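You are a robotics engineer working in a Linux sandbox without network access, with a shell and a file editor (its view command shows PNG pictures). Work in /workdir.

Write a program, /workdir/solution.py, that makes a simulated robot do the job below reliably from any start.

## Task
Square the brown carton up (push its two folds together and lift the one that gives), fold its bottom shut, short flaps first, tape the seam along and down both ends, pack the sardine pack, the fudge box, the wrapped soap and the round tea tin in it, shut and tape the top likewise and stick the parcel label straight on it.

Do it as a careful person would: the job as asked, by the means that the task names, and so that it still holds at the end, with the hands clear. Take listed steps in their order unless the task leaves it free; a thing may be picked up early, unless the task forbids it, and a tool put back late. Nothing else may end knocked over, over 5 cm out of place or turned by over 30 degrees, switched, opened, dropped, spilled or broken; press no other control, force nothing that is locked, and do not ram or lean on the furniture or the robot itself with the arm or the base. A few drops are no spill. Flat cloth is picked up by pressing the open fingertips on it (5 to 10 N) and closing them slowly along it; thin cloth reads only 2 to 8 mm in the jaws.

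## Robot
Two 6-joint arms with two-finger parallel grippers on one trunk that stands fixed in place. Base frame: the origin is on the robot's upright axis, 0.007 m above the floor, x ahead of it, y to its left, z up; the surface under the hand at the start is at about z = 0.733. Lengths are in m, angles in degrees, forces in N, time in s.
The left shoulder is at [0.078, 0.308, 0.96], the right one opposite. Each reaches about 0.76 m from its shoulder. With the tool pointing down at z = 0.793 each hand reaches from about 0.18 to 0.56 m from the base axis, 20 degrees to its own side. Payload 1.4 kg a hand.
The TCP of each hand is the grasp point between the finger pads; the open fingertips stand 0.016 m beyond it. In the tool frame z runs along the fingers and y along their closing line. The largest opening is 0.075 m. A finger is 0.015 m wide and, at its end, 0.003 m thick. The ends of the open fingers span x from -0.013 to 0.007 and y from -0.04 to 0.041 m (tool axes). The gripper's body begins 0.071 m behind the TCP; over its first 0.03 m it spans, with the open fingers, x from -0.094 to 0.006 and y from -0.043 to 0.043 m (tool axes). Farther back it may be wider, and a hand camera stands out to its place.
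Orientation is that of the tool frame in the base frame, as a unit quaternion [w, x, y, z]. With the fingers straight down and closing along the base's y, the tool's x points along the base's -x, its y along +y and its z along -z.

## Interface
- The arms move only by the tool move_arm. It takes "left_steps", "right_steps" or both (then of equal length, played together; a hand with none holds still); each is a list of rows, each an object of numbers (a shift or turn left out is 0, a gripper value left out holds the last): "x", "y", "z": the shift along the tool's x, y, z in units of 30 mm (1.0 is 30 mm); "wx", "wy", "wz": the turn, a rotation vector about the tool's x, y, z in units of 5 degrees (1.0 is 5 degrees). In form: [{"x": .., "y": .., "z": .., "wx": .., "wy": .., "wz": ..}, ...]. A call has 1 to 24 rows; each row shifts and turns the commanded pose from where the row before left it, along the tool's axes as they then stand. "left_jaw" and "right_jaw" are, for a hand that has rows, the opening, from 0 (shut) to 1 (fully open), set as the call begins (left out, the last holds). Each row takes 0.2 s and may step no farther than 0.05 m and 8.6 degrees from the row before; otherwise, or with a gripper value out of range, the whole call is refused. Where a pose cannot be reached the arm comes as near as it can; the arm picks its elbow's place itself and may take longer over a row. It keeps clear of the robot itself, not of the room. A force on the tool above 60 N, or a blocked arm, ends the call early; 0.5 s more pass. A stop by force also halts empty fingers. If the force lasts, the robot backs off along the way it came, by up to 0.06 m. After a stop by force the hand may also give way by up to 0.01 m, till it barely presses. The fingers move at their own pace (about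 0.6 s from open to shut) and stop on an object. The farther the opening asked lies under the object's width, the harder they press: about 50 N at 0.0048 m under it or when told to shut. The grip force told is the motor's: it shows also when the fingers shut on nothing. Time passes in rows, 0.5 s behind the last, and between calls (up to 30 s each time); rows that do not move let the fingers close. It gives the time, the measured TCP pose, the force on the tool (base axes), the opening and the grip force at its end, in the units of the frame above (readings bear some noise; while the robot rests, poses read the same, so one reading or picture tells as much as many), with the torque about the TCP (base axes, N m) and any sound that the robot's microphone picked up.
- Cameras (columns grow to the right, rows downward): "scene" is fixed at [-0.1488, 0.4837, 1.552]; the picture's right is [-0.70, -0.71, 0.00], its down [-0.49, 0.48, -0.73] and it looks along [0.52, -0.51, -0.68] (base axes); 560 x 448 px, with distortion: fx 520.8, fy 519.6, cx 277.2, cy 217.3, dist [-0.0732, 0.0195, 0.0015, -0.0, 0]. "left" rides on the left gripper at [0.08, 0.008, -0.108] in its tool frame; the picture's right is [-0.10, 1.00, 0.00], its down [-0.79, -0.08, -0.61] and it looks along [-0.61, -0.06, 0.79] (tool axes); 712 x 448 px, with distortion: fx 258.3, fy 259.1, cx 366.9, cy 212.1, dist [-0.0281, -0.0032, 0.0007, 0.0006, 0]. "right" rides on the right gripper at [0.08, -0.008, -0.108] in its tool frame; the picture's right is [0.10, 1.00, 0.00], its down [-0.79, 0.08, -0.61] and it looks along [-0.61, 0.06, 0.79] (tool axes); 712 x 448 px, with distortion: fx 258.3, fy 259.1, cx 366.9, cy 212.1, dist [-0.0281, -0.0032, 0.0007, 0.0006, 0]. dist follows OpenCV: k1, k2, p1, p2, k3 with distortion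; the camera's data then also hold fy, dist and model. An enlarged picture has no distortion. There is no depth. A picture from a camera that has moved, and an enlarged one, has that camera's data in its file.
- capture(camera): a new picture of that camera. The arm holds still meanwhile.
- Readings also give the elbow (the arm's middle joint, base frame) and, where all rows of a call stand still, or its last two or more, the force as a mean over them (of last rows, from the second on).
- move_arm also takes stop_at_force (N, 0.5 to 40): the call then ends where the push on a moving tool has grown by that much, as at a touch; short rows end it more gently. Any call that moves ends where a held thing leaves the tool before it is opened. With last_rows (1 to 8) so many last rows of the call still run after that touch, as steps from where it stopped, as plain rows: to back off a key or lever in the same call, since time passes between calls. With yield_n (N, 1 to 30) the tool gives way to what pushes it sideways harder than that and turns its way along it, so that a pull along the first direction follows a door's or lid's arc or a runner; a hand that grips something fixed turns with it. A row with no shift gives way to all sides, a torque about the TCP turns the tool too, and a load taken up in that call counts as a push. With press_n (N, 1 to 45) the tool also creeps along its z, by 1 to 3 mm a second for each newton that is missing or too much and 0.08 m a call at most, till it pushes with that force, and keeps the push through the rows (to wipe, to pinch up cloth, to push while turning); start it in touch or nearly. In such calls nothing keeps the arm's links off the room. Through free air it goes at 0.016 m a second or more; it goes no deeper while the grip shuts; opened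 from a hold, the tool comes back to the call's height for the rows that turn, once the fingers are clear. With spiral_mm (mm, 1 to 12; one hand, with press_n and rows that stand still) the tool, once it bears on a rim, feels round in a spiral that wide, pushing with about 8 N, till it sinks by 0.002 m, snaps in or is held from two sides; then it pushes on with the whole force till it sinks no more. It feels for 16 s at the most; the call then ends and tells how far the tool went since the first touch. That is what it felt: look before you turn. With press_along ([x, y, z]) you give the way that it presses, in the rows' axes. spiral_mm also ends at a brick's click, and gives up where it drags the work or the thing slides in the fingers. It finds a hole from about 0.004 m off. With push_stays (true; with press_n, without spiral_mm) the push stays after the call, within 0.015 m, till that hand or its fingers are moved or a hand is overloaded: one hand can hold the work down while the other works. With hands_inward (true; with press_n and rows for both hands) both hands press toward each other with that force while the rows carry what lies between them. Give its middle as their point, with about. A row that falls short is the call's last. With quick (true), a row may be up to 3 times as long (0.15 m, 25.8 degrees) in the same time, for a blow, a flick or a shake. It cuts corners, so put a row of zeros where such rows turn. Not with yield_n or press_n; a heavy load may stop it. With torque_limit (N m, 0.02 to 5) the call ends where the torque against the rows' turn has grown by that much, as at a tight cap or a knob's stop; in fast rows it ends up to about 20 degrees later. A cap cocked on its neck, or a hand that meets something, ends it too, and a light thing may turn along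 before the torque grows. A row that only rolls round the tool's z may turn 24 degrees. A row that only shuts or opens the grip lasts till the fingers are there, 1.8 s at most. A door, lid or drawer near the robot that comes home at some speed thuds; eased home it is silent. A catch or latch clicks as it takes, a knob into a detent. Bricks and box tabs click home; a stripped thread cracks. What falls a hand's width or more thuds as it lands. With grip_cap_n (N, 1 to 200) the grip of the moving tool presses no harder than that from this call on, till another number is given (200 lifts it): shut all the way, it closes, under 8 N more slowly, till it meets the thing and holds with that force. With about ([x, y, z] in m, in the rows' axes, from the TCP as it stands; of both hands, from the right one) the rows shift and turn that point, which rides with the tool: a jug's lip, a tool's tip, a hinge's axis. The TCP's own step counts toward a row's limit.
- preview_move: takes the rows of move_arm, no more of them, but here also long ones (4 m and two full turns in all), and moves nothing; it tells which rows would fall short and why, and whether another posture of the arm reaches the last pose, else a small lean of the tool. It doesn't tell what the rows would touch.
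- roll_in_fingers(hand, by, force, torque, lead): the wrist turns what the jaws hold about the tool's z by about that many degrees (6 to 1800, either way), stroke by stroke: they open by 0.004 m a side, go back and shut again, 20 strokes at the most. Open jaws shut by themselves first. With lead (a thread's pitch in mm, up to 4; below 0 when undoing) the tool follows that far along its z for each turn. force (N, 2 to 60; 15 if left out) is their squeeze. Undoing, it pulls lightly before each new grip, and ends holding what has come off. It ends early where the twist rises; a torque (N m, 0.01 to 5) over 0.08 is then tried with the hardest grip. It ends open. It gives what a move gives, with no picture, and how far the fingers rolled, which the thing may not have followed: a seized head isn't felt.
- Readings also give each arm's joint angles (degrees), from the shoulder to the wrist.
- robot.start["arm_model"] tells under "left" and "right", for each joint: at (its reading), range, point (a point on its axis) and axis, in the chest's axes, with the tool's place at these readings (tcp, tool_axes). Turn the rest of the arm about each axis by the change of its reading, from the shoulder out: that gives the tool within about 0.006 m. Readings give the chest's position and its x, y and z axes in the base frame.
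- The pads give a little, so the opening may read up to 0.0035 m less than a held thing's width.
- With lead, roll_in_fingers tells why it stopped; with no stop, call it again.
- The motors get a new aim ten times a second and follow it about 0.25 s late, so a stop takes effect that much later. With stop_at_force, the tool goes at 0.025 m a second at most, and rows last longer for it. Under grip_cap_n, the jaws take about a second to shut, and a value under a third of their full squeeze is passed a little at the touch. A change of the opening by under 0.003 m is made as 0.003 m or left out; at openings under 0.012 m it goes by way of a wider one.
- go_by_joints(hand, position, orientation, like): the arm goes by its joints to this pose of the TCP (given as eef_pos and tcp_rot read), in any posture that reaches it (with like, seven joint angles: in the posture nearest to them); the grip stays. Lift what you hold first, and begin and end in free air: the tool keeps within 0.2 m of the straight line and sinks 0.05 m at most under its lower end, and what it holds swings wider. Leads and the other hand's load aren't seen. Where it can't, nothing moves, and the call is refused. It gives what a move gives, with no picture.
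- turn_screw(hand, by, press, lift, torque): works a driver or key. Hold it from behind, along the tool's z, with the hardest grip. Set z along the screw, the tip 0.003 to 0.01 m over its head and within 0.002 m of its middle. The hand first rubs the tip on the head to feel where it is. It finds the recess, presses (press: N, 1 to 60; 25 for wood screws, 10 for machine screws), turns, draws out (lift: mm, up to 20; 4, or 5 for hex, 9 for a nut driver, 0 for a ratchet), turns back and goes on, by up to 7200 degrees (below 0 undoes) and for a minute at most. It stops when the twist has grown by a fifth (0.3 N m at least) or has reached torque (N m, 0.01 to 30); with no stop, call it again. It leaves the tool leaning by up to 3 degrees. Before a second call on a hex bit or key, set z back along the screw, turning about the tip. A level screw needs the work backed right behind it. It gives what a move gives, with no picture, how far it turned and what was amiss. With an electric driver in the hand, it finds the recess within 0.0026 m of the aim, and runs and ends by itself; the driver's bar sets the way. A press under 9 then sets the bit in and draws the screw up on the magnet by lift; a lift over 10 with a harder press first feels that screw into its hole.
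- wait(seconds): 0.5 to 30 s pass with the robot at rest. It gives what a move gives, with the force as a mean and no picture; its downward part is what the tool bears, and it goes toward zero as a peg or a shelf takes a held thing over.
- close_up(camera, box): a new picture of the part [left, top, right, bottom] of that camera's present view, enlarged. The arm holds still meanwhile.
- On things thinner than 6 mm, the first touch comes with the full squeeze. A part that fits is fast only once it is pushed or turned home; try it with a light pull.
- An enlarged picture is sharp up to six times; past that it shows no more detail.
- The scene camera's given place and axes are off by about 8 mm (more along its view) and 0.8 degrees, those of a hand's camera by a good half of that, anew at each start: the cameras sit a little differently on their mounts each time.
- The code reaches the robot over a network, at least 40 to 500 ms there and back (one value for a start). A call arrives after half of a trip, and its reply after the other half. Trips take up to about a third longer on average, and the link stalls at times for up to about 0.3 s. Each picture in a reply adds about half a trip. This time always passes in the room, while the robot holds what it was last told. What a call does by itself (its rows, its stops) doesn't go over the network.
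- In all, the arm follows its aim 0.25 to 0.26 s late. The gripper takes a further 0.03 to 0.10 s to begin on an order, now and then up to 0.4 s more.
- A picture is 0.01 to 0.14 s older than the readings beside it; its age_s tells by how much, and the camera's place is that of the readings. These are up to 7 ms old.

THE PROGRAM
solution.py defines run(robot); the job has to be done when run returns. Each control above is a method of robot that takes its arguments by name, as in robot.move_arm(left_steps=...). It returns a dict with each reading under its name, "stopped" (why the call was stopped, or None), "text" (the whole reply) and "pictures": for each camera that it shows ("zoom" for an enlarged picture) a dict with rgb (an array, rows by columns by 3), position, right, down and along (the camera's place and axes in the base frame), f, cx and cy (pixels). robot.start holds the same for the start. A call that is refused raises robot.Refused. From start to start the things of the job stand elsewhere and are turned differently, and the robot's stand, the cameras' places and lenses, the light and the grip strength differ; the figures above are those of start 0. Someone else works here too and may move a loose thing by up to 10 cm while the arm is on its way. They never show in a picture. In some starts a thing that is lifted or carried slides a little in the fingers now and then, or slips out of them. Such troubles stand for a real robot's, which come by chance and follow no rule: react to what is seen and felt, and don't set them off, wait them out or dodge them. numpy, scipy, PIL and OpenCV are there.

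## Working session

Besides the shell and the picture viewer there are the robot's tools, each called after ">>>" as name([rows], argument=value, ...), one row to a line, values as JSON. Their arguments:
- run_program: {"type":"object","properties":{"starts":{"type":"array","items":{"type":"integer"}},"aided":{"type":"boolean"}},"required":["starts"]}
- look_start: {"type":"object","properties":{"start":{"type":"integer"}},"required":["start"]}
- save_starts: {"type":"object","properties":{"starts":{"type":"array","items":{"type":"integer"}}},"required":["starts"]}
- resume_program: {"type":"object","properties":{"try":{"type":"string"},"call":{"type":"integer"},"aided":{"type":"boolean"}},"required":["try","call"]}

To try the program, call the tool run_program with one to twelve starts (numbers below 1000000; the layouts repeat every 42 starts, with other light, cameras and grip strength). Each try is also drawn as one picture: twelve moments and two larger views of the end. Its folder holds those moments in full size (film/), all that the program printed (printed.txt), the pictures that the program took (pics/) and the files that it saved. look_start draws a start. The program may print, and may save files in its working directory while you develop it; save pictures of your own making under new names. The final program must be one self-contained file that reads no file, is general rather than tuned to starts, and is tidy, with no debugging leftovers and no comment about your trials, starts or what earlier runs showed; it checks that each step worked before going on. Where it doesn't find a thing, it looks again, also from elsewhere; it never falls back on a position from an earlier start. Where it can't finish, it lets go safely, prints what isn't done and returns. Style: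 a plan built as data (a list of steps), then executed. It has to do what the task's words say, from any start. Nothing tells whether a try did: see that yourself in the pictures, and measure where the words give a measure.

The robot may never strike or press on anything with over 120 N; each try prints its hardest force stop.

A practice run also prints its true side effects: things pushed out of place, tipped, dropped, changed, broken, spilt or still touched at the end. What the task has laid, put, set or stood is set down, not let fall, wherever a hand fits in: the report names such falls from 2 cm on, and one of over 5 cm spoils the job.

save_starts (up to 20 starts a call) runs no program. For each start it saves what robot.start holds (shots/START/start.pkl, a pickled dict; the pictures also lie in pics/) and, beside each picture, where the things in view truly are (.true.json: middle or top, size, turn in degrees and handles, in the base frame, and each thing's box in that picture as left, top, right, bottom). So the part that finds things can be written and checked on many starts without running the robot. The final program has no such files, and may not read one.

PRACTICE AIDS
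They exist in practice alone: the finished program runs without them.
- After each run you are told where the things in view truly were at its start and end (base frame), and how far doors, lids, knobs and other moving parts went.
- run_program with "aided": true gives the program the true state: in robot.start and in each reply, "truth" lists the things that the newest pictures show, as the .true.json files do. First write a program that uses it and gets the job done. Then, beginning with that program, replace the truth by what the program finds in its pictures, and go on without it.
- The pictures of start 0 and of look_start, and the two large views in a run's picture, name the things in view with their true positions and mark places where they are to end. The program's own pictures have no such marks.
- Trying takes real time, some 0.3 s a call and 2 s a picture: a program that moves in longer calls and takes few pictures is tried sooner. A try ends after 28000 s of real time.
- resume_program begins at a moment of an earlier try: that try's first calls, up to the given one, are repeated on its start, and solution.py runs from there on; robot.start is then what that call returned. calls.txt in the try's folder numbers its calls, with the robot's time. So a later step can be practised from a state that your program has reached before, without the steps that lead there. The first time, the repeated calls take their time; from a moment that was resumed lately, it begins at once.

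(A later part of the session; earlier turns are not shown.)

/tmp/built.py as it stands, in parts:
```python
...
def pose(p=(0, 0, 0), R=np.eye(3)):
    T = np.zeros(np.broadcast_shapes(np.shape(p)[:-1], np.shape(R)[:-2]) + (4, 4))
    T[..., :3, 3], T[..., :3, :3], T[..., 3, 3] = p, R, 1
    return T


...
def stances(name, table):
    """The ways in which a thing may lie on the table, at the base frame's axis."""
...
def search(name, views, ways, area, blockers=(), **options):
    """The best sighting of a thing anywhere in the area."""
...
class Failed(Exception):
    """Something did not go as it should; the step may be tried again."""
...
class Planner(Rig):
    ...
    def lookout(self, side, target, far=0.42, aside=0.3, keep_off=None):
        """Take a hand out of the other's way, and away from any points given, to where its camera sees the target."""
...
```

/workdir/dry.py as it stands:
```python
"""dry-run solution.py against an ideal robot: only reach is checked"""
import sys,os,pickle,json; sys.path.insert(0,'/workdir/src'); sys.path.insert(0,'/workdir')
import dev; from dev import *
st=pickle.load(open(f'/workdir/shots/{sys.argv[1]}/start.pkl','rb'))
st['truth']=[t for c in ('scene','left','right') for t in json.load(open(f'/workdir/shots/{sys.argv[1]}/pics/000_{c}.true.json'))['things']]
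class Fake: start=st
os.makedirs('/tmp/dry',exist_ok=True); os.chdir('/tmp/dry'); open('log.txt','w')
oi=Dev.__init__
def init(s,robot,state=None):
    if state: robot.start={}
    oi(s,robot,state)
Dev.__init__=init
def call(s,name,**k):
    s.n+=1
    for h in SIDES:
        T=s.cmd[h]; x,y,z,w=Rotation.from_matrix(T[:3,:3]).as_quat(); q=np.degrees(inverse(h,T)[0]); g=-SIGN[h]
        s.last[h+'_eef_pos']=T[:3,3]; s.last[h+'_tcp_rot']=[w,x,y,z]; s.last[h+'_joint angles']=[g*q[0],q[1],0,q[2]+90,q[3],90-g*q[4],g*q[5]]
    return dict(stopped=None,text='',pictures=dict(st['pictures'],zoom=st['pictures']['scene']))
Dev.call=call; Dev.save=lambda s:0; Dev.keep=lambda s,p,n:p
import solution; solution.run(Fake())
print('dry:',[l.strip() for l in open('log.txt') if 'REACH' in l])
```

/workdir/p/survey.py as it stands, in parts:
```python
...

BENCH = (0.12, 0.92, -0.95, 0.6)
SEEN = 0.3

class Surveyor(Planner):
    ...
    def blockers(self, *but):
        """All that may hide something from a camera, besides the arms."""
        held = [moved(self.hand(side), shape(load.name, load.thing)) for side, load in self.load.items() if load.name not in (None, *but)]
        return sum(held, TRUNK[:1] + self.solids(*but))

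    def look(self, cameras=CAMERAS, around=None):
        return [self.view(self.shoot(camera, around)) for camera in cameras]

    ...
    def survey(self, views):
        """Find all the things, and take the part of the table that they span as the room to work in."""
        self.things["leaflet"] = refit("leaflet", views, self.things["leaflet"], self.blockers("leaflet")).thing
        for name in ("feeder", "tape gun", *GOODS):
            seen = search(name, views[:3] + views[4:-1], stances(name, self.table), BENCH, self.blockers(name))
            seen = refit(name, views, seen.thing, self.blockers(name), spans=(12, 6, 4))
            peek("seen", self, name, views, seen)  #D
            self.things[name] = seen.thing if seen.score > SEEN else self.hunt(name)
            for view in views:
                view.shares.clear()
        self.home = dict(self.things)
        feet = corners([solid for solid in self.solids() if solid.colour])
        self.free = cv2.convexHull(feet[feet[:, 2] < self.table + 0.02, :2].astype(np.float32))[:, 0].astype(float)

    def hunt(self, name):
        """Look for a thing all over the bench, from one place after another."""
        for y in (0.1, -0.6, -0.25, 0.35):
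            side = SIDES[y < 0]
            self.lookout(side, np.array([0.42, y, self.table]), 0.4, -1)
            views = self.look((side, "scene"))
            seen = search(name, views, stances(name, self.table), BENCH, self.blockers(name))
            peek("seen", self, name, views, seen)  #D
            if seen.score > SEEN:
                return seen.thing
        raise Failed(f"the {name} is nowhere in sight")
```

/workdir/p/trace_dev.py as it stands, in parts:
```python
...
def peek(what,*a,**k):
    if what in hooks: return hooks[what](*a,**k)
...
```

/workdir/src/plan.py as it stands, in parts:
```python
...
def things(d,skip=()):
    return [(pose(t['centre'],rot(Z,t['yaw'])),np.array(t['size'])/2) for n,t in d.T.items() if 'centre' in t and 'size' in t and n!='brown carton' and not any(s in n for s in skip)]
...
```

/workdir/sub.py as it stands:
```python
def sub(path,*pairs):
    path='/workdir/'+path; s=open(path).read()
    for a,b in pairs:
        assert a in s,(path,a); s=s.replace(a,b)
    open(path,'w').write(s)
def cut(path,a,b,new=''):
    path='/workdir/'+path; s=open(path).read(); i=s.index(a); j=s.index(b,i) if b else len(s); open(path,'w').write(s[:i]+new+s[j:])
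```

```bash
cd /workdir; grep -h "seen" runs/108_start*/log.txt | grep -i "gun" | head -40; cat p/harness.py; cat t/addlay.py; cat t/dry.py
```

```text
43   seen tape gun 0.66/0.66 1521 [584 -509 29] 16 ERR [1 -4 1] -0.9 []
460   seen tape gun 0.70/0.70 217 [584 -511 29] 16 ERR [1 -6 1] -1.3 []
598   seen tape gun 0.71/0.71 169 [574 -488 28] 27 ERR [2 -4 -0] -0.5 []
1328   seen tape gun 0.71/0.71 210 [573 -486 28] 27 ERR [1 -3 0] -0.3 []
1433   seen tape gun 0.70/0.70 191 [576 -494 30] 26 ERR [1 -6 2] -1.1 []
1443   seen tape gun 0.72/0.72 206 [575 -493 30] 26 ERR [1 -5 2] -1 []
1551   seen tape gun 0.71/0.71 199 [576 -496 31] 25 ERR [2 -5 3] -0.6 []
1562   seen tape gun 0.72/0.72 220 [575 -495 31] 25 ERR [1 -5 3] -0.7 []
1671   seen tape gun 0.71/0.71 203 [574 -484 31] 25 ERR [1 -7 4] -0.8 []
1682   seen tape gun 0.71/0.71 225 [575 -481 31] 25 ERR [2 -4 3] -0.8 []
1817   seen tape gun 0.70/0.70 215 [577 -495 32] 25 ERR [1 -5 4] -0.6 []
1828   seen tape gun 0.71/0.71 217 [577 -494 31] 25 ERR [1 -4 3] -0.6 []
45   seen tape gun 0.62/0.62 769 [520 -713 29] 13 ERR [5 1 2] 1.2 []
543   seen tape gun 0.75/0.75 273 [520 -715 29] 13 ERR [4 -1 2] 0.7 []
669   seen tape gun 0.71/0.71 252 [513 -686 34] 21 ERR [5 -1 7] 0.6 []
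721   seen tape gun 0.55/0.55 55 [462 -578 30] 29 ERR [-46 106 3] 8.9 []
758   seen tape gun 0.64/0.64 73 [467 -609 30] 26 ERR [-41 75 3] 6 []
846   seen tape gun 0.56/0.56 115 [483 -612 30] 24 ERR [-25 72 3] 4.5 []
1045   seen tape gun 0.50/0.60 32 [272 -681 30] -145 ERR [-236 4 4] -165 []
1094   seen tape gun 0.72/0.72 79 [516 -683 28] 21 ERR [8 2 2] 1.2 []
1571   seen tape gun 0.76/0.76 289 [512 -687 29] 20 ERR [4 -2 2] 0.2 []
1698   seen tape gun 0.73/0.73 247 [514 -692 31] 18 ERR [5 1 5] 1.2 []
46   seen tape gun 0.65/0.65 1556 [590 -549 28] 17 ERR [2 4 1] 1.1 []
402   seen tape gun 0.77/0.77 268 [588 -551 28] 16 ERR [1 2 1] 0.5 []
677   seen tape gun 0.65/0.65 264 [598 -544 46] 22 ERR [1 11 20] 2.6 []
710   seen tape gun 0.65/0.65 267 [596 -531 46] 23 ERR [-1 24 19] 4 []
715   seen tape gun 0.65/0.65 292 [596 -544 45] 21 ERR [-1 11 18] 2.4 []
720   seen tape gun 0.67/0.67 274 [596 -547 44] 21 ERR [-1 8 17] 1.9 []
836   seen tape gun 0.72/0.72 288 [601 -536 38] 23 ERR [3 6 12] 2 []
870   seen tape gun 0.69/0.69 264 [598 -525 38] 25 ERR [-1 17 11] 3.6 []
876   seen tape gun 0.73/0.73 288 [600 -537 37] 22 ERR [1 5 10] 1.5 []
1042   seen tape gun 0.73/0.73 259 [602 -542 37] 21 ERR [2 5 10] 1.4 []
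1078   seen tape gun 0.74/0.74 264 [601 -545 36] 21 ERR [1 3 9] 1 []
1304   seen tape gun 0.75/0.75 245 [592 -536 24] 23 ERR [1 4 -3] 1 []
46   seen tape gun 0.53/0.53 1817 [711 -573 28] 22 ERR [-3 -2 2] -0 []
563   seen tape gun 0.50/0.50 204 [713 -574 28] 22 ERR [-1 -3 2] -0.4 []
583   seen tape gun 0.42/0.44 135 [647 -469 27] 42 ERR [-2 -2 0] 0 []
588   seen tape gun 0.67/0.67 136 [646 -471 27] 42 ERR [-3 -4 1] -0.3 []
1018   seen tape gun 0.63/0.63 141 [691 -553 31] 27 ERR [-1 -5 4] -0.6 []
1606   seen tape gun 0.65/0.65 170 [691 -552 31] 27 ERR [-2 -4 4] -0.6 []
"""development harness: logging, truth comparison, overlays, checkpoints for resume"""
import os,glob,pickle,time,json,traceback
import trace_dev
from models import *
from PIL import Image
TRUE={'tape gun':'blue tape gun','tea tin':'round tea tin','feeder':'parcel label','label':'parcel label','leaflet':'carton leaflet'}
class H: ck=None; n=0; stop=99; fails=0; most=99; index=0; T={}; job=None; t0=time.time(); c0=time.process_time(); k=0; pics=True; shots=[]
def write(s):
    with open('log.txt','a') as f: print(H.n,s,file=f)
def note(r):
    for t in r.get('truth',[]): H.T[t['name'].replace('brown carton ','')]=dict(t,n=H.n)
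def on_call(rig,name,r):
    H.n+=1; note(r)
    if 'left_eef_pos' in r and name not in('capture','close_up'):
        with open('read.txt','a') as f: print(H.n,*[f"{s[0]} {np.round(1000*np.array(r[s+'_eef_pos'])).astype(int).tolist()} q {np.round(np.delete(r[s+'_joint angles'],2)).astype(int).tolist()} F {np.round(r[s+'_contact_force']).astype(int).tolist()} w {1000*r[s+'_grip_width']:.1f} {r[s+'_gripper_force']:.0f}".replace(',','') for s in SIDES],file=f)
    ex=[l[:150] for l in r['text'].split('\n') if l and not l.startswith(('time','stops so far','stopped in','left_','right_','chest','taken','heard')) and 'joints allow' not in l and 'times; it has' not in l]
    snd=[l[7:] for l in r['text'].split('\n') if l.startswith('heard')]
    if snd and 'rip' not in snd[0] and 'snap' not in snd[0]: log('  HEARD',snd)
    if (ex and name!='close_up') or r['stopped']: log('  call',name,r['stopped'],ex)
    for k,p in r.get('pictures',{}).items():
        with open(f'shot{H.n:03d}.pkl','wb') as f: pickle.dump(dict(pic=p,last={a:b for a,b in (r if 'left_eef_pos' in r else rig.reply).items() if a!='pictures'},T=H.T,trim=rig.trim),f)
def true_carton(T=None):
    T=T or H.T; ws=[(T[w+' wall']['n'],T[w+' wall']['now'] if w!='back' else 180-T[w+' wall']['now']) for w in ('left','right','back') if w+' wall' in T]
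    if not ws: return None
    form=np.array([max(ws)[1]]+[T.get(f'{w} {e} flap',{'now':0})['now'] for w,e in HINGES[1:]]); A=[];B=[];n=[]
    for k,s in carton_plates(Thing(pose(),form)).items():
        name='brown carton' if k=='front' else k+' wall' if isinstance(k,str) else f'{k[0]} {k[1]} flap'
        if name in T: A.append(s.pose[:3,3]);B.append(T[name]['centre']);n.append(T[name]['n'])
    m=np.array(n)>=sorted(n)[-3]; A=np.array(A)[m];B=np.array(B)[m]
    R=Rotation.align_vectors(B-B.mean(0),A-A.mean(0))[0].as_matrix()
    return Thing(pose(B.mean(0)-R@A.mean(0),R),form)
def true_thing(name):
    if name=='carton': return true_carton()
    t=H.T.get(TRUE.get(name,name))
    if t is None or name=='leaflet': return None
    T=pose(t['centre'],rot(Z,t['yaw']+90*(name in('feeder','label'))))
    return Thing(T@pose([.1405,-.0495,0]) if name=='tape gun' else T,[t['size'][0]/2/GOODS[name][1][0]] if name in GOODS else [])
def say_carton(c): B=c.pose; return (mm(B[:3,3]-[0,0,H.job.table]),'yaw',round(heading(B[:3,0])),'roll',round(math.degrees(math.atan2(B[2,1],B[2,2]))),'pitch',round(math.degrees(math.asin(B[2,0]))),'c',round(c.form[0]),'top',np.round(c.form[1:5]),'bot',np.round(c.form[5:]))
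def truth(tag='',name='carton'):
    t=true_thing(name)
    if t is None: return log('   ',tag) if tag else None
    log('   ',tag,'TRUE',*(say_carton(t) if name=='carton' else (name,mm(t.pose[:3,3]-[0,0,H.job.table]),round(heading(t.pose[:3,0])),'tilt',H.T[TRUE.get(name,name)].get('tilt'))))
def draw(view,eye,solids):
    img=view.rgb.copy(); img[view.clear<0.5]=img[view.clear<0.5]*[1,1,0.8]+[0,0,35]
    P,o,w,inner=outline(view,eye,solids,TRUNK[:1],0.008)
    for (u,v),i in zip(view.project(P,eye),inner): cv2.circle(img,(int(u*16),int(v*16)),12,(255,255,0) if i else (0,255,0),-1,cv2.LINE_AA,4)
    return img,len(P)
def on_fit(name,views,eyes,solids,score):
    if not H.pics: return
    I=[draw(v,e,solids) for v,e in zip(views,eyes)]
    if len(I)>3: I=sorted(I,key=lambda i:-i[1])[:3]
    h=max(i[0].shape[0] for i in I); img=np.hstack([np.pad(i[0],((0,h-i[0].shape[0]),(0,0),(0,0))) for i in I]); H.k+=1
    cv2.putText(img,f'{H.n} {name} {score:.2f}',(5,25),0,0.8,(255,255,255),2); Image.fromarray(img).save(f'o{H.n:03d}_{H.k:03d}_{name.replace(" ","")}.jpg',quality=90)
def on_seen(job,name,views,seen):
    on_fit(name,views,seen.fit.eyes,shape(name,seen.thing),seen.score); t=true_thing(name); s=seen.thing; e=()
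    if t is not None:
        dy=wrap(heading(s.pose[:3,0])-heading(t.pose[:3,0]),180 if name in GOODS else 360)*(name!='tea tin')
        e=('ERR',mm(s.pose[:3,3]-t.pose[:3,3]),round(dy,1),np.round(np.array(s.form)-(t.form if name!='label' else 0),2 if name in GOODS else 0))
    log('  seen',name,'%.2f/%.2f'%(seen.score,seen.fit.match),seen.fit.count,*(say_carton(s) if name=='carton' else (mm(s.pose[:3,3]-[0,0,job.table]),round(heading(s.pose[:3,0])))),*e)
def on_held(name,thing):
    t=H.T.get(TRUE.get(name,name))
    if t is None or H.n-t['n']>3: return ''
    if name!='tape gun': return 'ERR',mm(thing.pose[:3,3]-t['centre'])
    G=thing.pose; e=apply(G,[-.1405,.0495,0])-t['centre']; e2=apply(G,[-.234,.0326,0])-t.get('handles',[[0,0,0]])[0]
    return 'ERR',mm(e),'roller',mm(2.5*e-1.5*e2)
def key(r): return np.r_[r['time'],r['left_joint angles'],r['right_joint angles']]
def checkpoint(job,index,label=''):
    d={k:v for k,v in job.__dict__.items() if k!='robot'}; d['reply']={k:v for k,v in job.reply.items() if k!='pictures'}
    with open(f'ck{H.n:04d}.pkl','wb') as f: pickle.dump(key(job.reply),f); pickle.dump((d,index,H.n,H.T),f)
    log('STEP',index,label,'| sim',round(job.reply['time']),'wall',round(time.time()-H.t0),'cpu',round(time.process_time()-H.c0)); return index>=H.stop
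def on_failed(job,n,label,failure):
    log('FAILED',label,failure if type(failure).__name__=='Failed' else 'CRASH '+repr(failure),[f'{f.name}:{f.lineno}' for f in traceback.extract_tb(failure.__traceback__)[1:]]); H.fails+=1
    job.look(); truth('at failure'); return H.fails>=H.most
def restore(job):
    H.job=job; trace_dev.hooks.update(log=write,call=on_call,fit=on_fit,seen=on_seen,truth=truth,held=on_held,checkpoint=checkpoint,failed=on_failed,start=lambda:H.index); r=job.robot.start; index=0; name=''
    if r['time']>0:
        fs=sorted(glob.glob('/workdir/runs/*_'+os.getcwd().split('_')[-1]+'/ck????.pkl'))[::-1]
        fs=[H.ck] if H.ck else fs
        e=[np.abs(pickle.load(open(f,'rb'))-key(r)).sum() for f in fs]; name=fs[int(np.argmin(e))],min(e)
        with open(name[0],'rb') as f: pickle.load(f); d,index,H.n,H.T=pickle.load(f)
        job.__dict__.update(dict(dict(shut=set(),packed={}),**d))
    note(r); log('begin',time.strftime('%X'),name); H.index=index; return index
def begin(cls,robot):
    if robot.start['time']>0: job=cls.__new__(cls); job.robot=robot
    else: job=cls(robot)
    return job,restore(job)
from dry import *
from job import *
for R in glob.glob(f'/workdir/runs/{sys.argv[1]}_start*'):
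    f=open(sorted(glob.glob(R+'/ck*.pkl'))[0],'rb'); pickle.load(f); d=pickle.load(f)[0]; LAY[int(R.split('start')[-1])%42]=(d['table'],d['things'])
pickle.dump(LAY,open('lay.pkl','wb'))
from common import *
from survey import *
import copy
LAY=pickle.load(open('/workdir/t/lay.pkl','rb')); st=pickle.load(open('/workdir/shots/9/start.pkl','rb'))
def make(cls,n):
    class Fake:
        start=st; Refused=KeyError; t=0
        def move_arm(s,**k):
            s.t+=.7+.2*max([len(b) for a,b in k.items() if 'steps' in a]+[0]); r=dict(j.reply,stopped=None,text='',time=s.t)
            for h in SIDES:
                T=AS_READ[h].forward(j.aim[h]); r[h+'_eef_pos']=T[:3,3]; r[h+'_tcp_rot']=np.roll(Rotation.from_matrix(T[:3,:3]).as_quat(),1)
                if h+'_jaw' in k: r[h+'_grip_width']=max(k[h+'_jaw']*.075,getattr(j,'fake_width',.003))
            return r
        wait=move_arm
    class Dry(cls):
        def shoot(s,*a,**k): pass
        look=shoot
        def watch(s,*g,**k):
            if g: s.things['carton']=g[0]
            return s.carton
        def close_look(s,side,name): j.fake_width=2*GOODS[name][1][1] if name in GOODS else .022; return True
        def review(s): pass
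        def check_held(s,side): pass
        def pinch(s,*a): j.fake_width=.003; cls.pinch(s,*a)
    j=Dry(Fake()); j.table,j.things=copy.deepcopy(LAY[n]); j.home=dict(j.things)
    feet=corners([s for s in j.solids() if s.colour]); j.free=cv2.convexHull(feet[feet[:,2]<j.table+.02,:2].astype(np.float32))[:,0].astype(float)
    j.step_back(); return j
def from_ck(cls,path):
    j=make(cls,3)
    with open('/workdir/runs/'+path,'rb') as f: pickle.load(f); d=pickle.load(f)[0]
    j.__dict__.update(d); return j
def replay(cls,run,n,count=3):
    """A job in the state of the last checkpoint before call n, with the readings and the last pictures of call n; its real watch() is j.real_watch."""
    import harness,os,types
    ck=[f for f in sorted(glob.glob(f'/workdir/runs/{run}/ck*.pkl')) if int(f[-8:-4])<=n][-1]
    j=from_ck(cls,ck[14:]); shots=[]
    for k in range(n-count+1,n+1):
        d=pickle.load(open(f'/workdir/runs/{run}/shot{k:03d}.pkl','rb')); r=j.reply=d['last']; p=d['pic']
        cam=min(SIDES,key=lambda s:np.linalg.norm(np.array(r[s+'_eef_pos'])-p['position'])); cam=cam if np.linalg.norm(np.array(r[cam+'_eef_pos'])-p['position'])<.2 else 'scene'
        shots.append(j.snapshot(cam,p))
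    j.restart(*SIDES); harness.H.T=d['T']; harness.H.job=j; j.true=harness.true_carton()
    j.look=lambda *a,**k:[j.view(s) for s in shots]; j.real_watch=types.MethodType(cls.watch,j); return j
```

```bash
cd /workdir; for s in 20 21 22 23 24 25 26 27 28 29 30; do echo -n "$s: "; awk '/STEP 1 /{exit} /seen/{print}' runs/108_start$s/log.txt | sed -E 's/^[0-9]+ +seen ([a-z ]+) ([0-9.]+)\/.*/\1 \2;/' | tr '\n' ' '; echo; done; grep -n "def likely_places" -A32 p/sight.py
```

```text
20: carton 0.84; leaflet 0.50; feeder 0.65; tape gun 0.66; sardine pack 0.69; fudge box 0.68; wrapped soap 0.60; tea tin 0.67; 
21: carton 0.76; leaflet 0.69; feeder 0.58; tape gun 0.62; sardine pack 0.65; fudge box 0.84; wrapped soap 0.73; tea tin 0.56; 
22: carton 0.83; leaflet 0.72; feeder 0.70; tape gun 0.65; sardine pack 0.72; fudge box 0.85; wrapped soap 0.71; tea tin 0.65; 
23: carton 0.80; leaflet 0.73; feeder 0.71; tape gun 0.53; sardine pack 0.54; fudge box 0.80; wrapped soap 0.79; tea tin 0.62; 
24: carton 0.81; leaflet 0.61; feeder 0.70; tape gun 0.31; sardine pack 0.69; fudge box 0.92; wrapped soap 0.72; tea tin 0.68; 
25: carton 0.82; leaflet 0.66; feeder 0.74; tape gun 0.44; sardine pack 0.67; fudge box 0.94; wrapped soap 0.71; tea tin 0.61; 
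26: carton 0.83; leaflet 0.65; feeder 0.72; tape gun 0.67; sardine pack 0.74; fudge box 0.89; wrapped soap 0.67; tea tin 0.48; 
27: carton 0.79; leaflet 0.34; feeder 0.69; tape gun 0.65; sardine pack 0.67; fudge box 0.86; wrapped soap 0.04; wrapped soap 0.86; tea tin 0.45; 
28: carton 0.86; leaflet 0.68; feeder 0.72; tape gun 0.67; sardine pack 0.61; fudge box 0.90; wrapped soap 0.83; tea tin 0.58; 
29: carton 0.84; leaflet 0.74; feeder 0.69; tape gun 0.61; sardine pack 0.68; fudge box 0.81; wrapped soap 0.75; tea tin 0.60; 
30: carton 0.85; leaflet 0.67; feeder 0.60; tape gun 0.61; sardine pack 0.85; fudge box 0.87; wrapped soap 0.80; tea tin 0.69; 
211:def likely_places(views, solids, area, yaws, count):
212-    """The shifts and turns on the table that best cover the solids' colours; area is (x0, x1, y0, y1)."""
213-    cell, chance = 0.01, np.random.default_rng(0)
214-    solids = [solid for solid in solids if solid.colour]
215-    sizes = np.array([np.prod(np.sort(solid.half)[1:]) ** 0.5 for solid in solids])
216-    probes = []
217-    for solid in (solids[n] for n in chance.choice(len(solids), 60, p=sizes / sizes.sum())):
218-        probes.append((apply(solid.pose, chance.uniform(-0.85, 0.85, 3) * solid.half), solid.colour, 1.0))
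219-        ray = probes[-1][0] + np.outer(np.arange(0, 0.6, 0.004), rot(Z, chance.uniform(0, 360)) @ X)
220-        probes.append((ray[np.argmax(np.min([distance(ray, s) for s in solids], 0) > 0.025)], solid.colour, -0.7))
221-    rim = int(np.abs([p[:2] for p, _, _ in probes]).max() * 1.42 / cell) + 2
222-    xs, ys = (np.arange(low - rim * cell, high + rim * cell, cell) for low, high in (area[:2], area[2:]))
223-    layers, scores = {}, np.zeros((len(yaws), len(xs) - 2 * rim, len(ys) - 2 * rim), np.float32)
224-    for point, colour, weight in probes:
225-        key = colour, round(point[2] / 0.02) * 0.02
226-        if key not in layers:
227-            cells = np.stack(np.broadcast_arrays(xs[:, None], ys, key[1]), -1)
228-            seen = [(sample(v.clear, pixels), sample(v.share(colour), pixels)) for v in views for pixels in [v.project(cells)]]
229-            layers[key] = sum(clear * share for clear, share in seen) / (0.5 + sum(clear for clear, _ in seen))
230-        for score, (i, j) in zip(scores, np.round((rot(Z, yaws) @ point)[:, :2] / cell).astype(int) + rim):
231-            score += weight * layers[key][i:i + score.shape[0], j:j + score.shape[1]]
232-    places = []
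233-    for _ in range(count):
234-        k, i, j = np.unravel_index(scores.argmax(), scores.shape)
235-        places.append(pose([xs[i + rim], ys[j + rim], 0], rot(Z, yaws[k])))
236-        scores[np.abs(wrap(yaws - yaws[k])) < 25, max(0, i - 4):i + 5, max(0, j - 4):j + 5] = -99
237-    return places
238-
239-
240-def coverage(views, eyes, solids, blockers):
241-    """How well the solids' faces in sight show their colours, from 0 to 1."""
242-    total, count = 0.0, 1.0
243-    for solid in solids:
```

```bash
cd /workdir; cat p/handler.py; cat p/mover.py
```

```text
from survey import *

# ---------------------------------------------------------------- keeping track of the things, picking and placing

FAIR, DOABLE = 3.0, 9.0
GUN_WEIGHT = 5.0


def ground(T, table):
    """The level frame on the table under a pose, with x along its heading."""
    return pose([*T[:2, 3], table], rot(Z, heading(T[:3, 0])))


def lying(carton):
    return bool(abs(carton.pose[2, 2]) < 0.7)


def resting(carton, table):
    """The carton, let down or raised till it touches the table."""
    return carton._replace(pose=pose((table - corners(shape("carton", carton))[:, 2].min()) * Z) @ carton.pose)


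def astray(name, one, other):
    """How far a thing in one state sticks out of where it is in the other."""
    first, second = (shape(name, thing) for thing in (one, other))
    points = np.concatenate([corners([s]) if s.sides == 4 else apply(s.pose, np.r_[np.eye(3), -np.eye(3)] * s.half) for s in first])
    return np.min([distance(points, solid) for solid in second], 0).max()


def cheapest_of(first_costs, plan, most=120):
    """Make plans in the order of their first costs for as long as that may pay. Gives the least sum of costs and its plan."""
    best = np.inf, None
    for n in np.argsort(first_costs)[:most]:
        if first_costs[n] + 0.5 < best[0]:
            cost, made = plan(n)
            best = cheapest([best, (first_costs[n] + cost, made)])
    return best


class Handler(Surveyor):
    """Keeps track of the things, which may be moved meanwhile, and of what the hands hold."""

    def __init__(self, robot):
        super().__init__(robot)
        self.shut, self.packed = set(), {}

    @property
    def carton(self):
        return self.things["carton"]

    def find_near(self, name, views):
        """The best sighting of a loose thing where it was, or else round about."""
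        thing, blockers = self.things[name], self.blockers(name)
        seen = refit(name, views, thing, blockers, form=np.full(len(thing.form), 0.02))
        if seen.score < 0.45:
            area = np.repeat(thing.pose[:2, 3], 2) + [-0.16, 0.16, -0.16, 0.16]
            ways = [way._replace(form=thing.form) for way in stances(name, self.table)]
            seen = max(seen, search(name, views, ways, area, blockers, lift=0.003, form=np.full(len(thing.form), 0.02)), key=lambda s: s.score + 0.08 * (s is seen))
        return seen

    def review(self):
        """Look over the bench, and note which of the loose things have been moved."""
        names = (self.things.keys() & self.home.keys()) - {"carton", "leaflet", *self.packed}
        views = self.look() if names else []
        for name in names:
            seen = self.find_near(name, views)
            if seen.score > 0.45 and astray(name, seen.thing, self.things[name]) > 0.012:
                peek("seen", self, name, views, seen)  #D
                self.things[name] = seen.thing

    def hold(self, side, name, thing, grip):
        """From now on the thing, given in the tool's frame, rides with the hand."""
        self.things.pop(name, None)
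        weight, middle = (GUN_WEIGHT, apply(thing.pose, GUN_MIDDLE)) if name == "tape gun" else (0.8 * (name in GOODS), TIP)
        self.load[side] = Load(balls_round(shape(name, thing), pose()), weight, middle, TIP, name, thing, grip)

    def check_held(self, side):
        """See that the hand still has its thing, and how that sits in the jaws by now."""
        load, hand = self.load[side], self.hand(side)
        if self.opening(side) < 0.012:
            raise Failed(f"the {load.name} slipped out of the jaws")

        def slid(v, frame=hand):
            return load.thing._replace(pose=frame @ nudge(v) @ load.thing.pose)

        views = self.look(around=corners(shape(load.name, slid(np.zeros(6)))))
        result = fit(views, lambda v: shape(load.name, slid(v)), np.zeros(6), [0.006, 0.002, 0.006, 0.02, 0.15, 0.02], self.blockers(load.name), 0.006)
        peek("fit", load.name, views, result.eyes, shape(load.name, slid(result.values)), result.match)  #D
        log("   held", load.name, result.match, result.count, mm(result.values[:3]), np.degrees(result.values[3:]).round(), peek("held", load.name, slid(result.values)))  #D
        if result.match > 0.4:
            self.hold(side, load.name, slid(result.values, pose()), load.grip @ inv(nudge(result.values)))

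    def unload(self, side):
        load = self.load[side]
        if load.name:
            self.things[load.name] = load.thing._replace(pose=self.hand(side) @ load.thing.pose)
        self.load[side] = Load()

    def release(self, side, opening):
        """Let go, and open wider if the thing has turned and is wedged in the jaws."""
        self.unload(side)
        self.ease(side)
        for wider in (0, 0.007, 0.014):
            self.grip(side, opening + wider)
            log("   released", mm(self.opening(side)), self.reply[side + "_gripper_force"]) if wider or self.reply[side + "_gripper_force"] > 0.8 else None  #D
            if self.reply[side + "_gripper_force"] < 1.5:
                break

    def make_way(self, choice, solids=()):
        """Take the other hand away if it is near where this one is to go, or where these solids will be."""
        other, Q = OTHER[choice.side], self.arms[choice.side].inverse(choice.poses)[0]
        passed = np.vstack([self.arms[choice.side].balls(Q, HAND_ENDS)[0].reshape(-1, 3), *[corners([solid]) for solid in solids]])
        if self.nearness(other, self.joints(other), passed) < 0.2:
            self.lookout(other, choice.poses[-1][:3, 3], 0.5, 0.42, passed)

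    def fit_carton(self, views, guess, play):
        """Fit the carton, and try other angles for each flap that doesn't show clearly where it should."""
        options = dict(blockers=self.blockers("carton"), lift=0.002, tilt=1.0)
        seen = refit("carton", views, guess, form=play, **options)
        for n, hinge in enumerate(HINGES[1:], 1):
            if play[n] > 5 and seen.fit.proof[3 + n] < 28 and seen.score > SEEN:
                others = [refit("carton", views, bent(seen.thing, {hinge: a}), shift=0.003, twist=1, form=np.where(np.arange(9) == n, 15, 2),
                                spans=(20, 8, 4), **options) for a in range(0, 97, 24)]
                seen = max([seen] + others, key=lambda s: s.fit.proof.sum() + 7 * (s is seen))
        return seen

    def watch(self, *guesses, free=SIDES):
        """Look at the carton, and take the best fit from these guesses of its state. The free hands may move to see more."""
        guesses = guesses or [self.carton]
        middle = guesses[0].pose[:3, 3]
        plays = [0.2 if end in self.shut else 4 * 2 ** (up * guesses[0].pose[2, 2]) for end, up in ENDS.items()]
        play = np.r_[1 if self.shut else 8, np.repeat(plays, 4)]
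        for attempt in range(3):
            for side in free if attempt else ():
                self.lookout(side, middle, 0.3 + 0.12 * attempt, 0.3 - 0.1 * attempt)
            views = self.look(around=None if attempt else middle + 1.2 * (corners(shape("carton", guesses[0])) - middle))
            found = [self.fit_carton(views, guess, play) for guess in guesses]
            for guess in guesses if max(seen.score for seen in found) < 0.55 else ():
                way = guess._replace(pose=inv(ground(guess.pose, 0)) @ guess.pose)
                yaws = heading(guess.pose[:3, 0]) + np.arange(-80, 81, 10)
                for place in likely_places(views, shape("carton", way), np.repeat(middle[:2], 2) + [-0.2, 0.2, -0.2, 0.2], yaws, 3):
                    found.append(self.fit_carton(views, way._replace(pose=place @ way.pose), play))
            seen = max(found, key=lambda s: s.score + 0.03 * (s is found[0]))
            peek("seen", self, "carton", views, seen)  #D
            if seen.score > 0.5 - 0.05 * attempt:
                self.things["carton"] = seen.thing
                return seen.thing
        raise Failed("the carton is not as it should be")

    def find_carton(self):
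        """Find the carton, on whichever face it has come to rest and however far it is open."""
        stiff = flap_angles(self.carton, SHORT, "bottom").min() > 60
        ways = grid([90], (0, 90, 180, 270)) if stiff else grid((2, 25, 50, 75, 100), (90, 180))
        guesses = [bent(self.carton, {"corner": corner})._replace(pose=ground(self.carton.pose, 0) @ turn(X, roll)) for corner, roll in ways]
        return self.watch(*[resting(guess, self.table) for guess in [self.carton] + guesses])

    def check_still(self, carton, within=0.012):
        """With the hands about to touch it: see that the carton is where it was."""
        far, turned = gap(self.watch(carton, free=()).pose, carton.pose)
        if far > within or turned > 5:
            raise Failed("the carton was moved")

    def step_back(self, *sides):
        for side in sides or SIDES:
            self.lookout(side, self.carton.pose[:3, 3])

    def crowding(self, places, solids, others, room, overhang):
        """What it costs to move solids by each of these poses: for nearness to the others and to the rim of the free table."""
        balls = balls_round(solids, pose())
        centres = carry(places, balls)
        near = np.min([(distance(centres, solid) - balls[:, 3]).min(-1) for solid in others], 0)
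        outward = unit(np.roll(self.free, -1, 0) - self.free)[:, ::-1] * [1, -1]
        beyond = (centres[..., :2] @ outward.T - (outward * self.free).sum(1)).max((-1, -2))
        return 6 * np.maximum(0, 1 - near / room) ** 2 + 20 * (near < 0) + 5 * (near < room / 4) + (np.maximum(0, beyond) / overhang) ** 2

    def come_to(self, choices, openings=(0.0, 0.0), most=DOABLE):
        """Take each hand through free air to the first pose of its choice, and settle it there."""
        for choice in choices:
            if choice.cost > most:
                raise Failed(f"the {choice.side} hand lacks reach or room")
        for choice, opening in zip(choices, openings):
            self.go(choice.side, choice.poses[0], opening)
        self.creep({choice.side: choice.poses[0] for choice in choices}, tries=2)
from handler import *

# ---------------------------------------------------------------- picking and placing the goods

SQUEEZE = {"sardine pack": 13, "fudge box": 6, "wrapped soap": 11, "tea tin": 13, "tape gun": 200}

# Where the jaws take the gun's handle, in the gun's frame.
GUN_HOLD = pose([-0.186, 0.031, 0])

# A thing to be moved: the grips that will do and the level frames where it may end, each with their costs;
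# the height to come down from; and the solids that hem the hand in there, which has to be put up with.
Errand = namedtuple("Errand", "name grips prefer goals costs rise fence", defaults=(None, None, 0.06, []))


def level_frames(name, thing):
    """Frames where a thing is held, with z up and y along a way in which the jaws may close on it; and its half sizes in them."""
    if name == "tape gun":
        return (thing.pose @ GUN_HOLD)[None], np.array([0.06, 0.011, 0.029])
    solid = shape(name, thing)[0]
    up = int(np.abs(solid.pose[2, :3]).argmax())
    across, along = sorted(set(range(3)) - {up}, key=lambda k: solid.half[k])
    yaws = np.arange(0, 360, 20) if solid.sides > 4 and up == 2 else heading(solid.pose[:3, along]) + np.array([0, 180])
    return pose(solid.pose[:3, 3], rot(Z, yaws)), solid.half[[along, across, up]]


def grips_on(half):
    """Tool poses in the level frame of a thing with these half sizes, and what each costs."""
    tilt, off = grid(range(-48, 49, 6), (0, -0.25, 0.25) if half[0] > 0.03 else [0]).T
    turns = rot(Y, 180 + tilt)
    height = np.maximum(half[2] - 0.022, 0.005 - half[2] + 0.008 * np.abs(turns[:, 2]).sum(1))
    return tip_at(np.outer(off * half[0], X) + np.outer(height, Z) + 0.008 * turns[:, :, 2], turns), (tilt / 45) ** 2 + np.abs(off)


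class Mover(Handler):
    """Moves the goods from place to place."""

    def close_look(self, side, name):
        """Find a thing afresh in a hand's camera and the scene's. Gives whether it lies about where it was."""
        thing = self.things[name]
        views = self.look((side, "scene"), corners(shape(name, thing)).mean(0) + 0.15 * grid((-1, 1), (-1, 1), [0]))
        seen = self.find_near(name, views)
        peek("seen", self, name, views, seen)  #D
        if seen.score < SEEN:
            self.things[name] = self.hunt(name)
            return False
        slip = offset(views[0].eye, seen.fit.eyes[0])
        near = apply(views[0].eye @ inv(nudge(0.6 * slip)) @ inv(views[0].eye), seen.thing.pose[:3, 3])
        self.things[name] = seen.thing._replace(pose=pose(np.r_[near[:2], seen.thing.pose[2, 3]], seen.thing.pose[:3, :3]))
        return astray(name, thing, seen.thing) < 0.012

    def pick_plan(self, side, errand):
        """The best way for a hand to take a thing so that it can also put it at one of the goals, if there are any.

        The hand may lean to the side, but not for a frail thing, which would be wedged and crushed."""
        name, grips, prefer = errand[:3]
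        frames, half = level_frames(name, self.things[name])
        if errand.goals is not None:
            pairs = (errand.goals @ grips[:, None]).reshape(-1, 4, 4)
            placing = self.rate(side, self.put_stages(errand, pairs, 2 * half[1]), np.add.outer(prefer, errand.costs).ravel(), 0, 3)
            prefer = np.minimum(placing.reshape(len(grips), -1).min(1), 99) - bool(errand.fence) * min(placing.min(), DOABLE)
        lean, twist = grid((0, -9, 9) if SQUEEZE[name] > 8 else [0], (0, -8, 8) if name == "tape gun" else [0]).T
        leans = pose(np.outer(0.0006 * np.abs(lean), Z), rot(Z, twist) @ rot(X, lean))
        poses = ((frames @ leans[:, None]).reshape(-1, 4, 4) @ grips[:, None]).reshape(-1, 4, 4)
        prefer = np.add.outer(prefer, np.repeat(np.abs(lean) / 6 + np.abs(twist) / 10, len(frames))).ravel()
        opening = min(OPEN, 2 * half[1] + 0.024)
        choice = self.choose(side, [Stage(pose(0.045 * Z) @ poses @ pose(-0.025 * Z), opening, self.solids()), Stage(poses, opening, self.solids(name))], prefer)
        return choice.cost, choice, grips[choice.index // (len(leans) * len(frames))], frames[choice.index % len(frames)], opening

    def put_stages(self, errand, poses, width):
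        return [Stage(pose(up * Z) @ poses, width + 0.008, errand.fence or self.solids(errand.name)) for up in (errand.rise, errand.rise / 2, 0)]

    def push_free(self, name):
        """Push a good that the jaws cannot get round to where there is more room. Gives whether that could be done."""
        solids, ways = shape(name, self.things[name]), rot(Z, np.arange(0, 360, 20)) @ X

        def plan(n):
            line = [*solids[0].pose[:2, 3], self.table + 0.013] - np.outer(np.arange(0, 0.09, 0.002), ways[n])
            behind = tip_at(line[(distance(line, solids[0]) > 0.014).argmax()], ANY_TURN)
            stages = [Stage(pose(0.02 * Z) @ behind @ pose(-0.03 * Z), 0, self.solids()), Stage(behind, 0, self.solids()),
                      Stage(pose(0.064 * ways[n]) @ behind, 0, self.solids(name))]
            choice = cheapest(self.choose(side, stages, 1 + ANY_TURN[:, 2, 2]) for side in SIDES)
            return choice.cost, choice

        choice = cheapest_of(self.crowding(pose(0.05 * ways), solids, self.solids(name), 0.055, 0.03), plan, 8)[1]
        log("   push", name, why(choice), mm(choice.poses[2][:3, 3] - choice.poses[1][:3, 3]))  #D
        if choice.cost > 1.5 * FAIR:
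            return False
        self.make_way(choice)
        self.come_to([choice])
        self.creep({choice.side: choice.poses[1]}, 0.004, 2, 4, speed=0.04)
        self.move({choice.side: choice.poses[2]}, GENTLY)
        self.move({choice.side: self.drawn_back(choice.side, choice.poses[2], 0.07)}, 0.06)
        self.close_look(choice.side, name)
        return True

    def seize(self, side, name, goal, width, squeeze):
        """Lower the open jaws round a thing, and close them on it."""
        self.creep({side: pose(0.034 * Z) @ goal}, 0.002, 2, speed=0.08)
        self.creep({side: goal}, 0.003, 3, 4, speed=0.035)
        if np.linalg.norm(self.lag(side) / [0.016, 0.016, 0.008]) > 1:
            log("   lag", mm(self.lag(side)), self.effort(side).round(), mm(self.point(side) - self.table * Z))  #D
            raise Failed(f"the fingers met something on their way to the {name}")
        if abs(self.grip(side, 0, squeeze) - width) > 0.011:
            raise Failed(f"the jaws missed the {name}")
        log("   gripped", name, mm(self.opening(side)), mm(width), self.reply[side + "_gripper_force"])  #D

    def take(self, errand, sides=SIDES):
        """Pick a thing up with the hand that is best for the errand. Gives that hand."""
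        name = errand.name
        for left in range(5)[::-1]:
            cost, choice, grip, frame, opening = cheapest(self.pick_plan(side, errand) for side in sides)
            log("   pick", name, why(choice))  #D
            if cost > 1.5 * FAIR and sides == SIDES and left > 2 and self.push_free(name):
                continue
            side = choice.side
            self.make_way(choice)
            self.come_to([choice], [opening])
            if self.close_look(side, name):
                break
        else:
            raise Failed(f"the {name} does not stay where it was seen")
        frames, half = level_frames(name, self.things[name])
        found = frames[gap(frames, frame)[1].argmin()]
        goal = found @ inv(frame) @ choice.poses[1]
        self.seize(side, name, goal, 2 * half[1], SQUEEZE[name])
        self.hold(side, name, self.things[name]._replace(pose=inv(found @ grip) @ self.things[name].pose), grip)
        self.move({side: self.drawn_back(side, goal, 0.07)}, 0.06)
        log("   lifted", mm(self.opening(side)), self.reply[side + "_gripper_force"])  #D
        self.check_held(side)
        return side

    def put_plan(self, side, errand):
        return self.choose(side, self.put_stages(errand, errand.goals @ self.load[side].grip, self.opening(side)), errand.costs)

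    def put(self, side, errand):
        """Set what the hand holds down at the best of the errand's goals."""
        choice, width = self.put_plan(side, errand), self.opening(side)
        log("   put", errand.name, why(choice), mm(errand.goals[choice.index][:3, 3]))  #D
        self.make_way(choice)
        self.come_to([choice], [None])
        for up in (*np.linspace(errand.rise, 0.016, int(errand.rise / 0.035) + 1)[1:], 0):
            if up:
                self.creep({side: pose(up * Z) @ choice.poses[2]}, 0.003, 2, 4, {side: Z}, speed=0.06)
            else:
                self.move({side: choice.poses[2]}, GENTLY, push={side: -2.5 * Z})
            log("     down", mm(up), mm(self.lag(side)), self.effort(side).round())  #D
            if self.lag(side)[2] < (-0.008 if up else -0.015) - 0.0015 * self.load[side].weight or self.opening(side) < 0.012:
                self.move({side: choice.poses[0]}, 0.08)
                raise Failed(f"the {errand.name} did not get down to its place")
        self.release(side, width + 0.011)
        self.creep({side: choice.poses[1::-1]}, 0.012, 3, 6, speed=0.08, grip_cap_n=200)

    def free_spots(self, name, thing, keep_off=(), handy=1.0, but=None):
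        """Level frames for a thing on the table, the best first, and what each costs for lack of room and for being unhandy for the right arm."""
        half = level_frames(name, thing)[1]
        x, y, yaw = grid(np.arange(0.2, 0.6, 0.025), np.arange(-0.6, 0.45, 0.025), range(0, 180, 45)).T
        spots = pose(np.c_[x, y, np.full(len(x), self.table + half[2])], rot(Z, yaw))
        left, right = (np.hypot(x - SHOULDER[side][0], y - SHOULDER[side][1]) for side in SIDES)
        own = left if thing.pose[1, 3] > -0.1 else right
        cost = self.crowding(spots, [Solid(pose(), half)], self.solids(name, but) + list(keep_off), 0.055, 0.01) + 2 * np.hypot(x - thing.pose[0, 3], y - thing.pose[1, 3])
        cost += handy * np.clip((right - 0.42) / 0.04, 0, 1.5) ** 2 + (np.maximum(0, np.abs(own - 0.34) - 0.1) / 0.03) ** 2 + (np.maximum(0, 0.28 - x) / 0.03) ** 2
        best = np.argsort(cost)[:200]
        spots = np.array([spots[best], spots[best] @ turn(Z, 180)])
        taking = self.rate("right", [Stage(spots @ pose((0.025 - half[2]) * Z, rot(Y, 162)), OPEN, self.solids(name, but, *["carton"] * lying(self.carton)))], stay=0)
        cost = cost[best] + handy * np.minimum(taking.reshape(2, -1).min(0) / FAIR, 1)
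        best = np.argsort(cost)[:30]
        return np.concatenate(spots[:, best]), np.tile(cost[best], 2)

    def setting_down(self, name, thing, keep_off=(), handy=1.0):
        """The errand of setting a good on a free spot."""
        spots, costs = self.free_spots(name, thing, keep_off, handy)
        return Errand(name, *grips_on(level_frames(name, thing)[1]), spots, costs - costs[0])

    def shift_aside(self, name, keep_off=(), handy=1.0):
        errand = self.setting_down(name, self.things[name], keep_off, handy)
        if keep_off and gap(errand.goals[0], self.things[name].pose)[0] < 0.012:
            return
        side = self.take(errand)
        self.put(side, errand)
        self.close_look(side, name)
        self.step_back()

    def make_room(self, zone, *keep_off):
        """Move the goods that reach into a solid out of it."""
        for name in GOODS:
            balls = balls_round(shape(name, self.things[name]), pose())
            if (distance(balls[:, :3], zone) < balls[:, 3]).any():
                self.shift_aside(name, [solid._replace(half=np.subtract(solid.half, 0.02)) for solid in (zone, *keep_off)])
```

```bash
cd /workdir; cat > e1.py <<'E'
from sub import *
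sub('p/survey.py',
("BENCH = (0.12, 0.92, -0.95, 0.6)\nSEEN = 0.3","BENCH = (-0.1, 0.95, -1.0, 0.65)\nSEEN, SURE = 0.3, 0.45"),
("self.things[name] = seen.thing if seen.score > SEEN else self.hunt(name)","self.things[name] = seen.thing if seen.score > SURE else self.hunt(name, seen)"),
('''    def hunt(self, name):
        """Look for a thing all over the bench, from one place after another."""
        for y in (0.1, -0.6, -0.25, 0.35):
            side = SIDES[y < 0]
            self.lookout(side, np.array([0.42, y, self.table]), 0.4, -1)
            views = self.look((side, "scene"))
            seen = search(name, views, stances(name, self.table), BENCH, self.blockers(name))
            peek("seen", self, name, views, seen)  #D
            if seen.score > SEEN:
                return seen.thing
        raise Failed(f"the {name} is nowhere in sight")''',
'''    def hunt(self, name, best):
        """Look for a thing from one place after another, all over the bench, for a better sighting than the best so far."""
        places = [(0.42, 0.1), (0.45, -0.6), (0.42, -0.25), (0.42, 0.35), (0.15, -0.75), (0.7, -0.1)]
        for x, y in [best.thing.pose[:2, 3]] + sorted(places, key=lambda place: np.linalg.norm(place - best.thing.pose[:2, 3])):
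            side = SIDES[int(y < 0)]
            self.lookout(side, np.array([x, y, self.table]), 0.4, -1)
            views = self.look((side, "scene"))
            seen = search(name, views, stances(name, self.table), BENCH, self.blockers(name))
            peek("seen", self, name, views, seen)  #D
            best = max(best, seen, key=lambda s: s.score)
            if best.score > SURE:
                break
        if best.score < SEEN:
            raise Failed(f"the {name} is nowhere in sight")
        return best.thing'''))
sub('p/handler.py',("if seen.score < 0.45:","if seen.score < SURE:"),("if seen.score > 0.45 and astray","if seen.score > SURE and astray"))
E
PYTHONPATH=. python3 e1.py; grep -n "hunt(" p/*.py
```

```text
p/gunner.py:37:        self.things["tape gun"] = self.hunt("tape gun")
p/mover.py:44:            self.things[name] = self.hunt(name)
p/packer.py:76:            self.things[name] = self.hunt(name)
p/survey.py:120:            self.things[name] = seen.thing if seen.score > SURE else self.hunt(name, seen)
p/survey.py:127:    def hunt(self, name, best):
```

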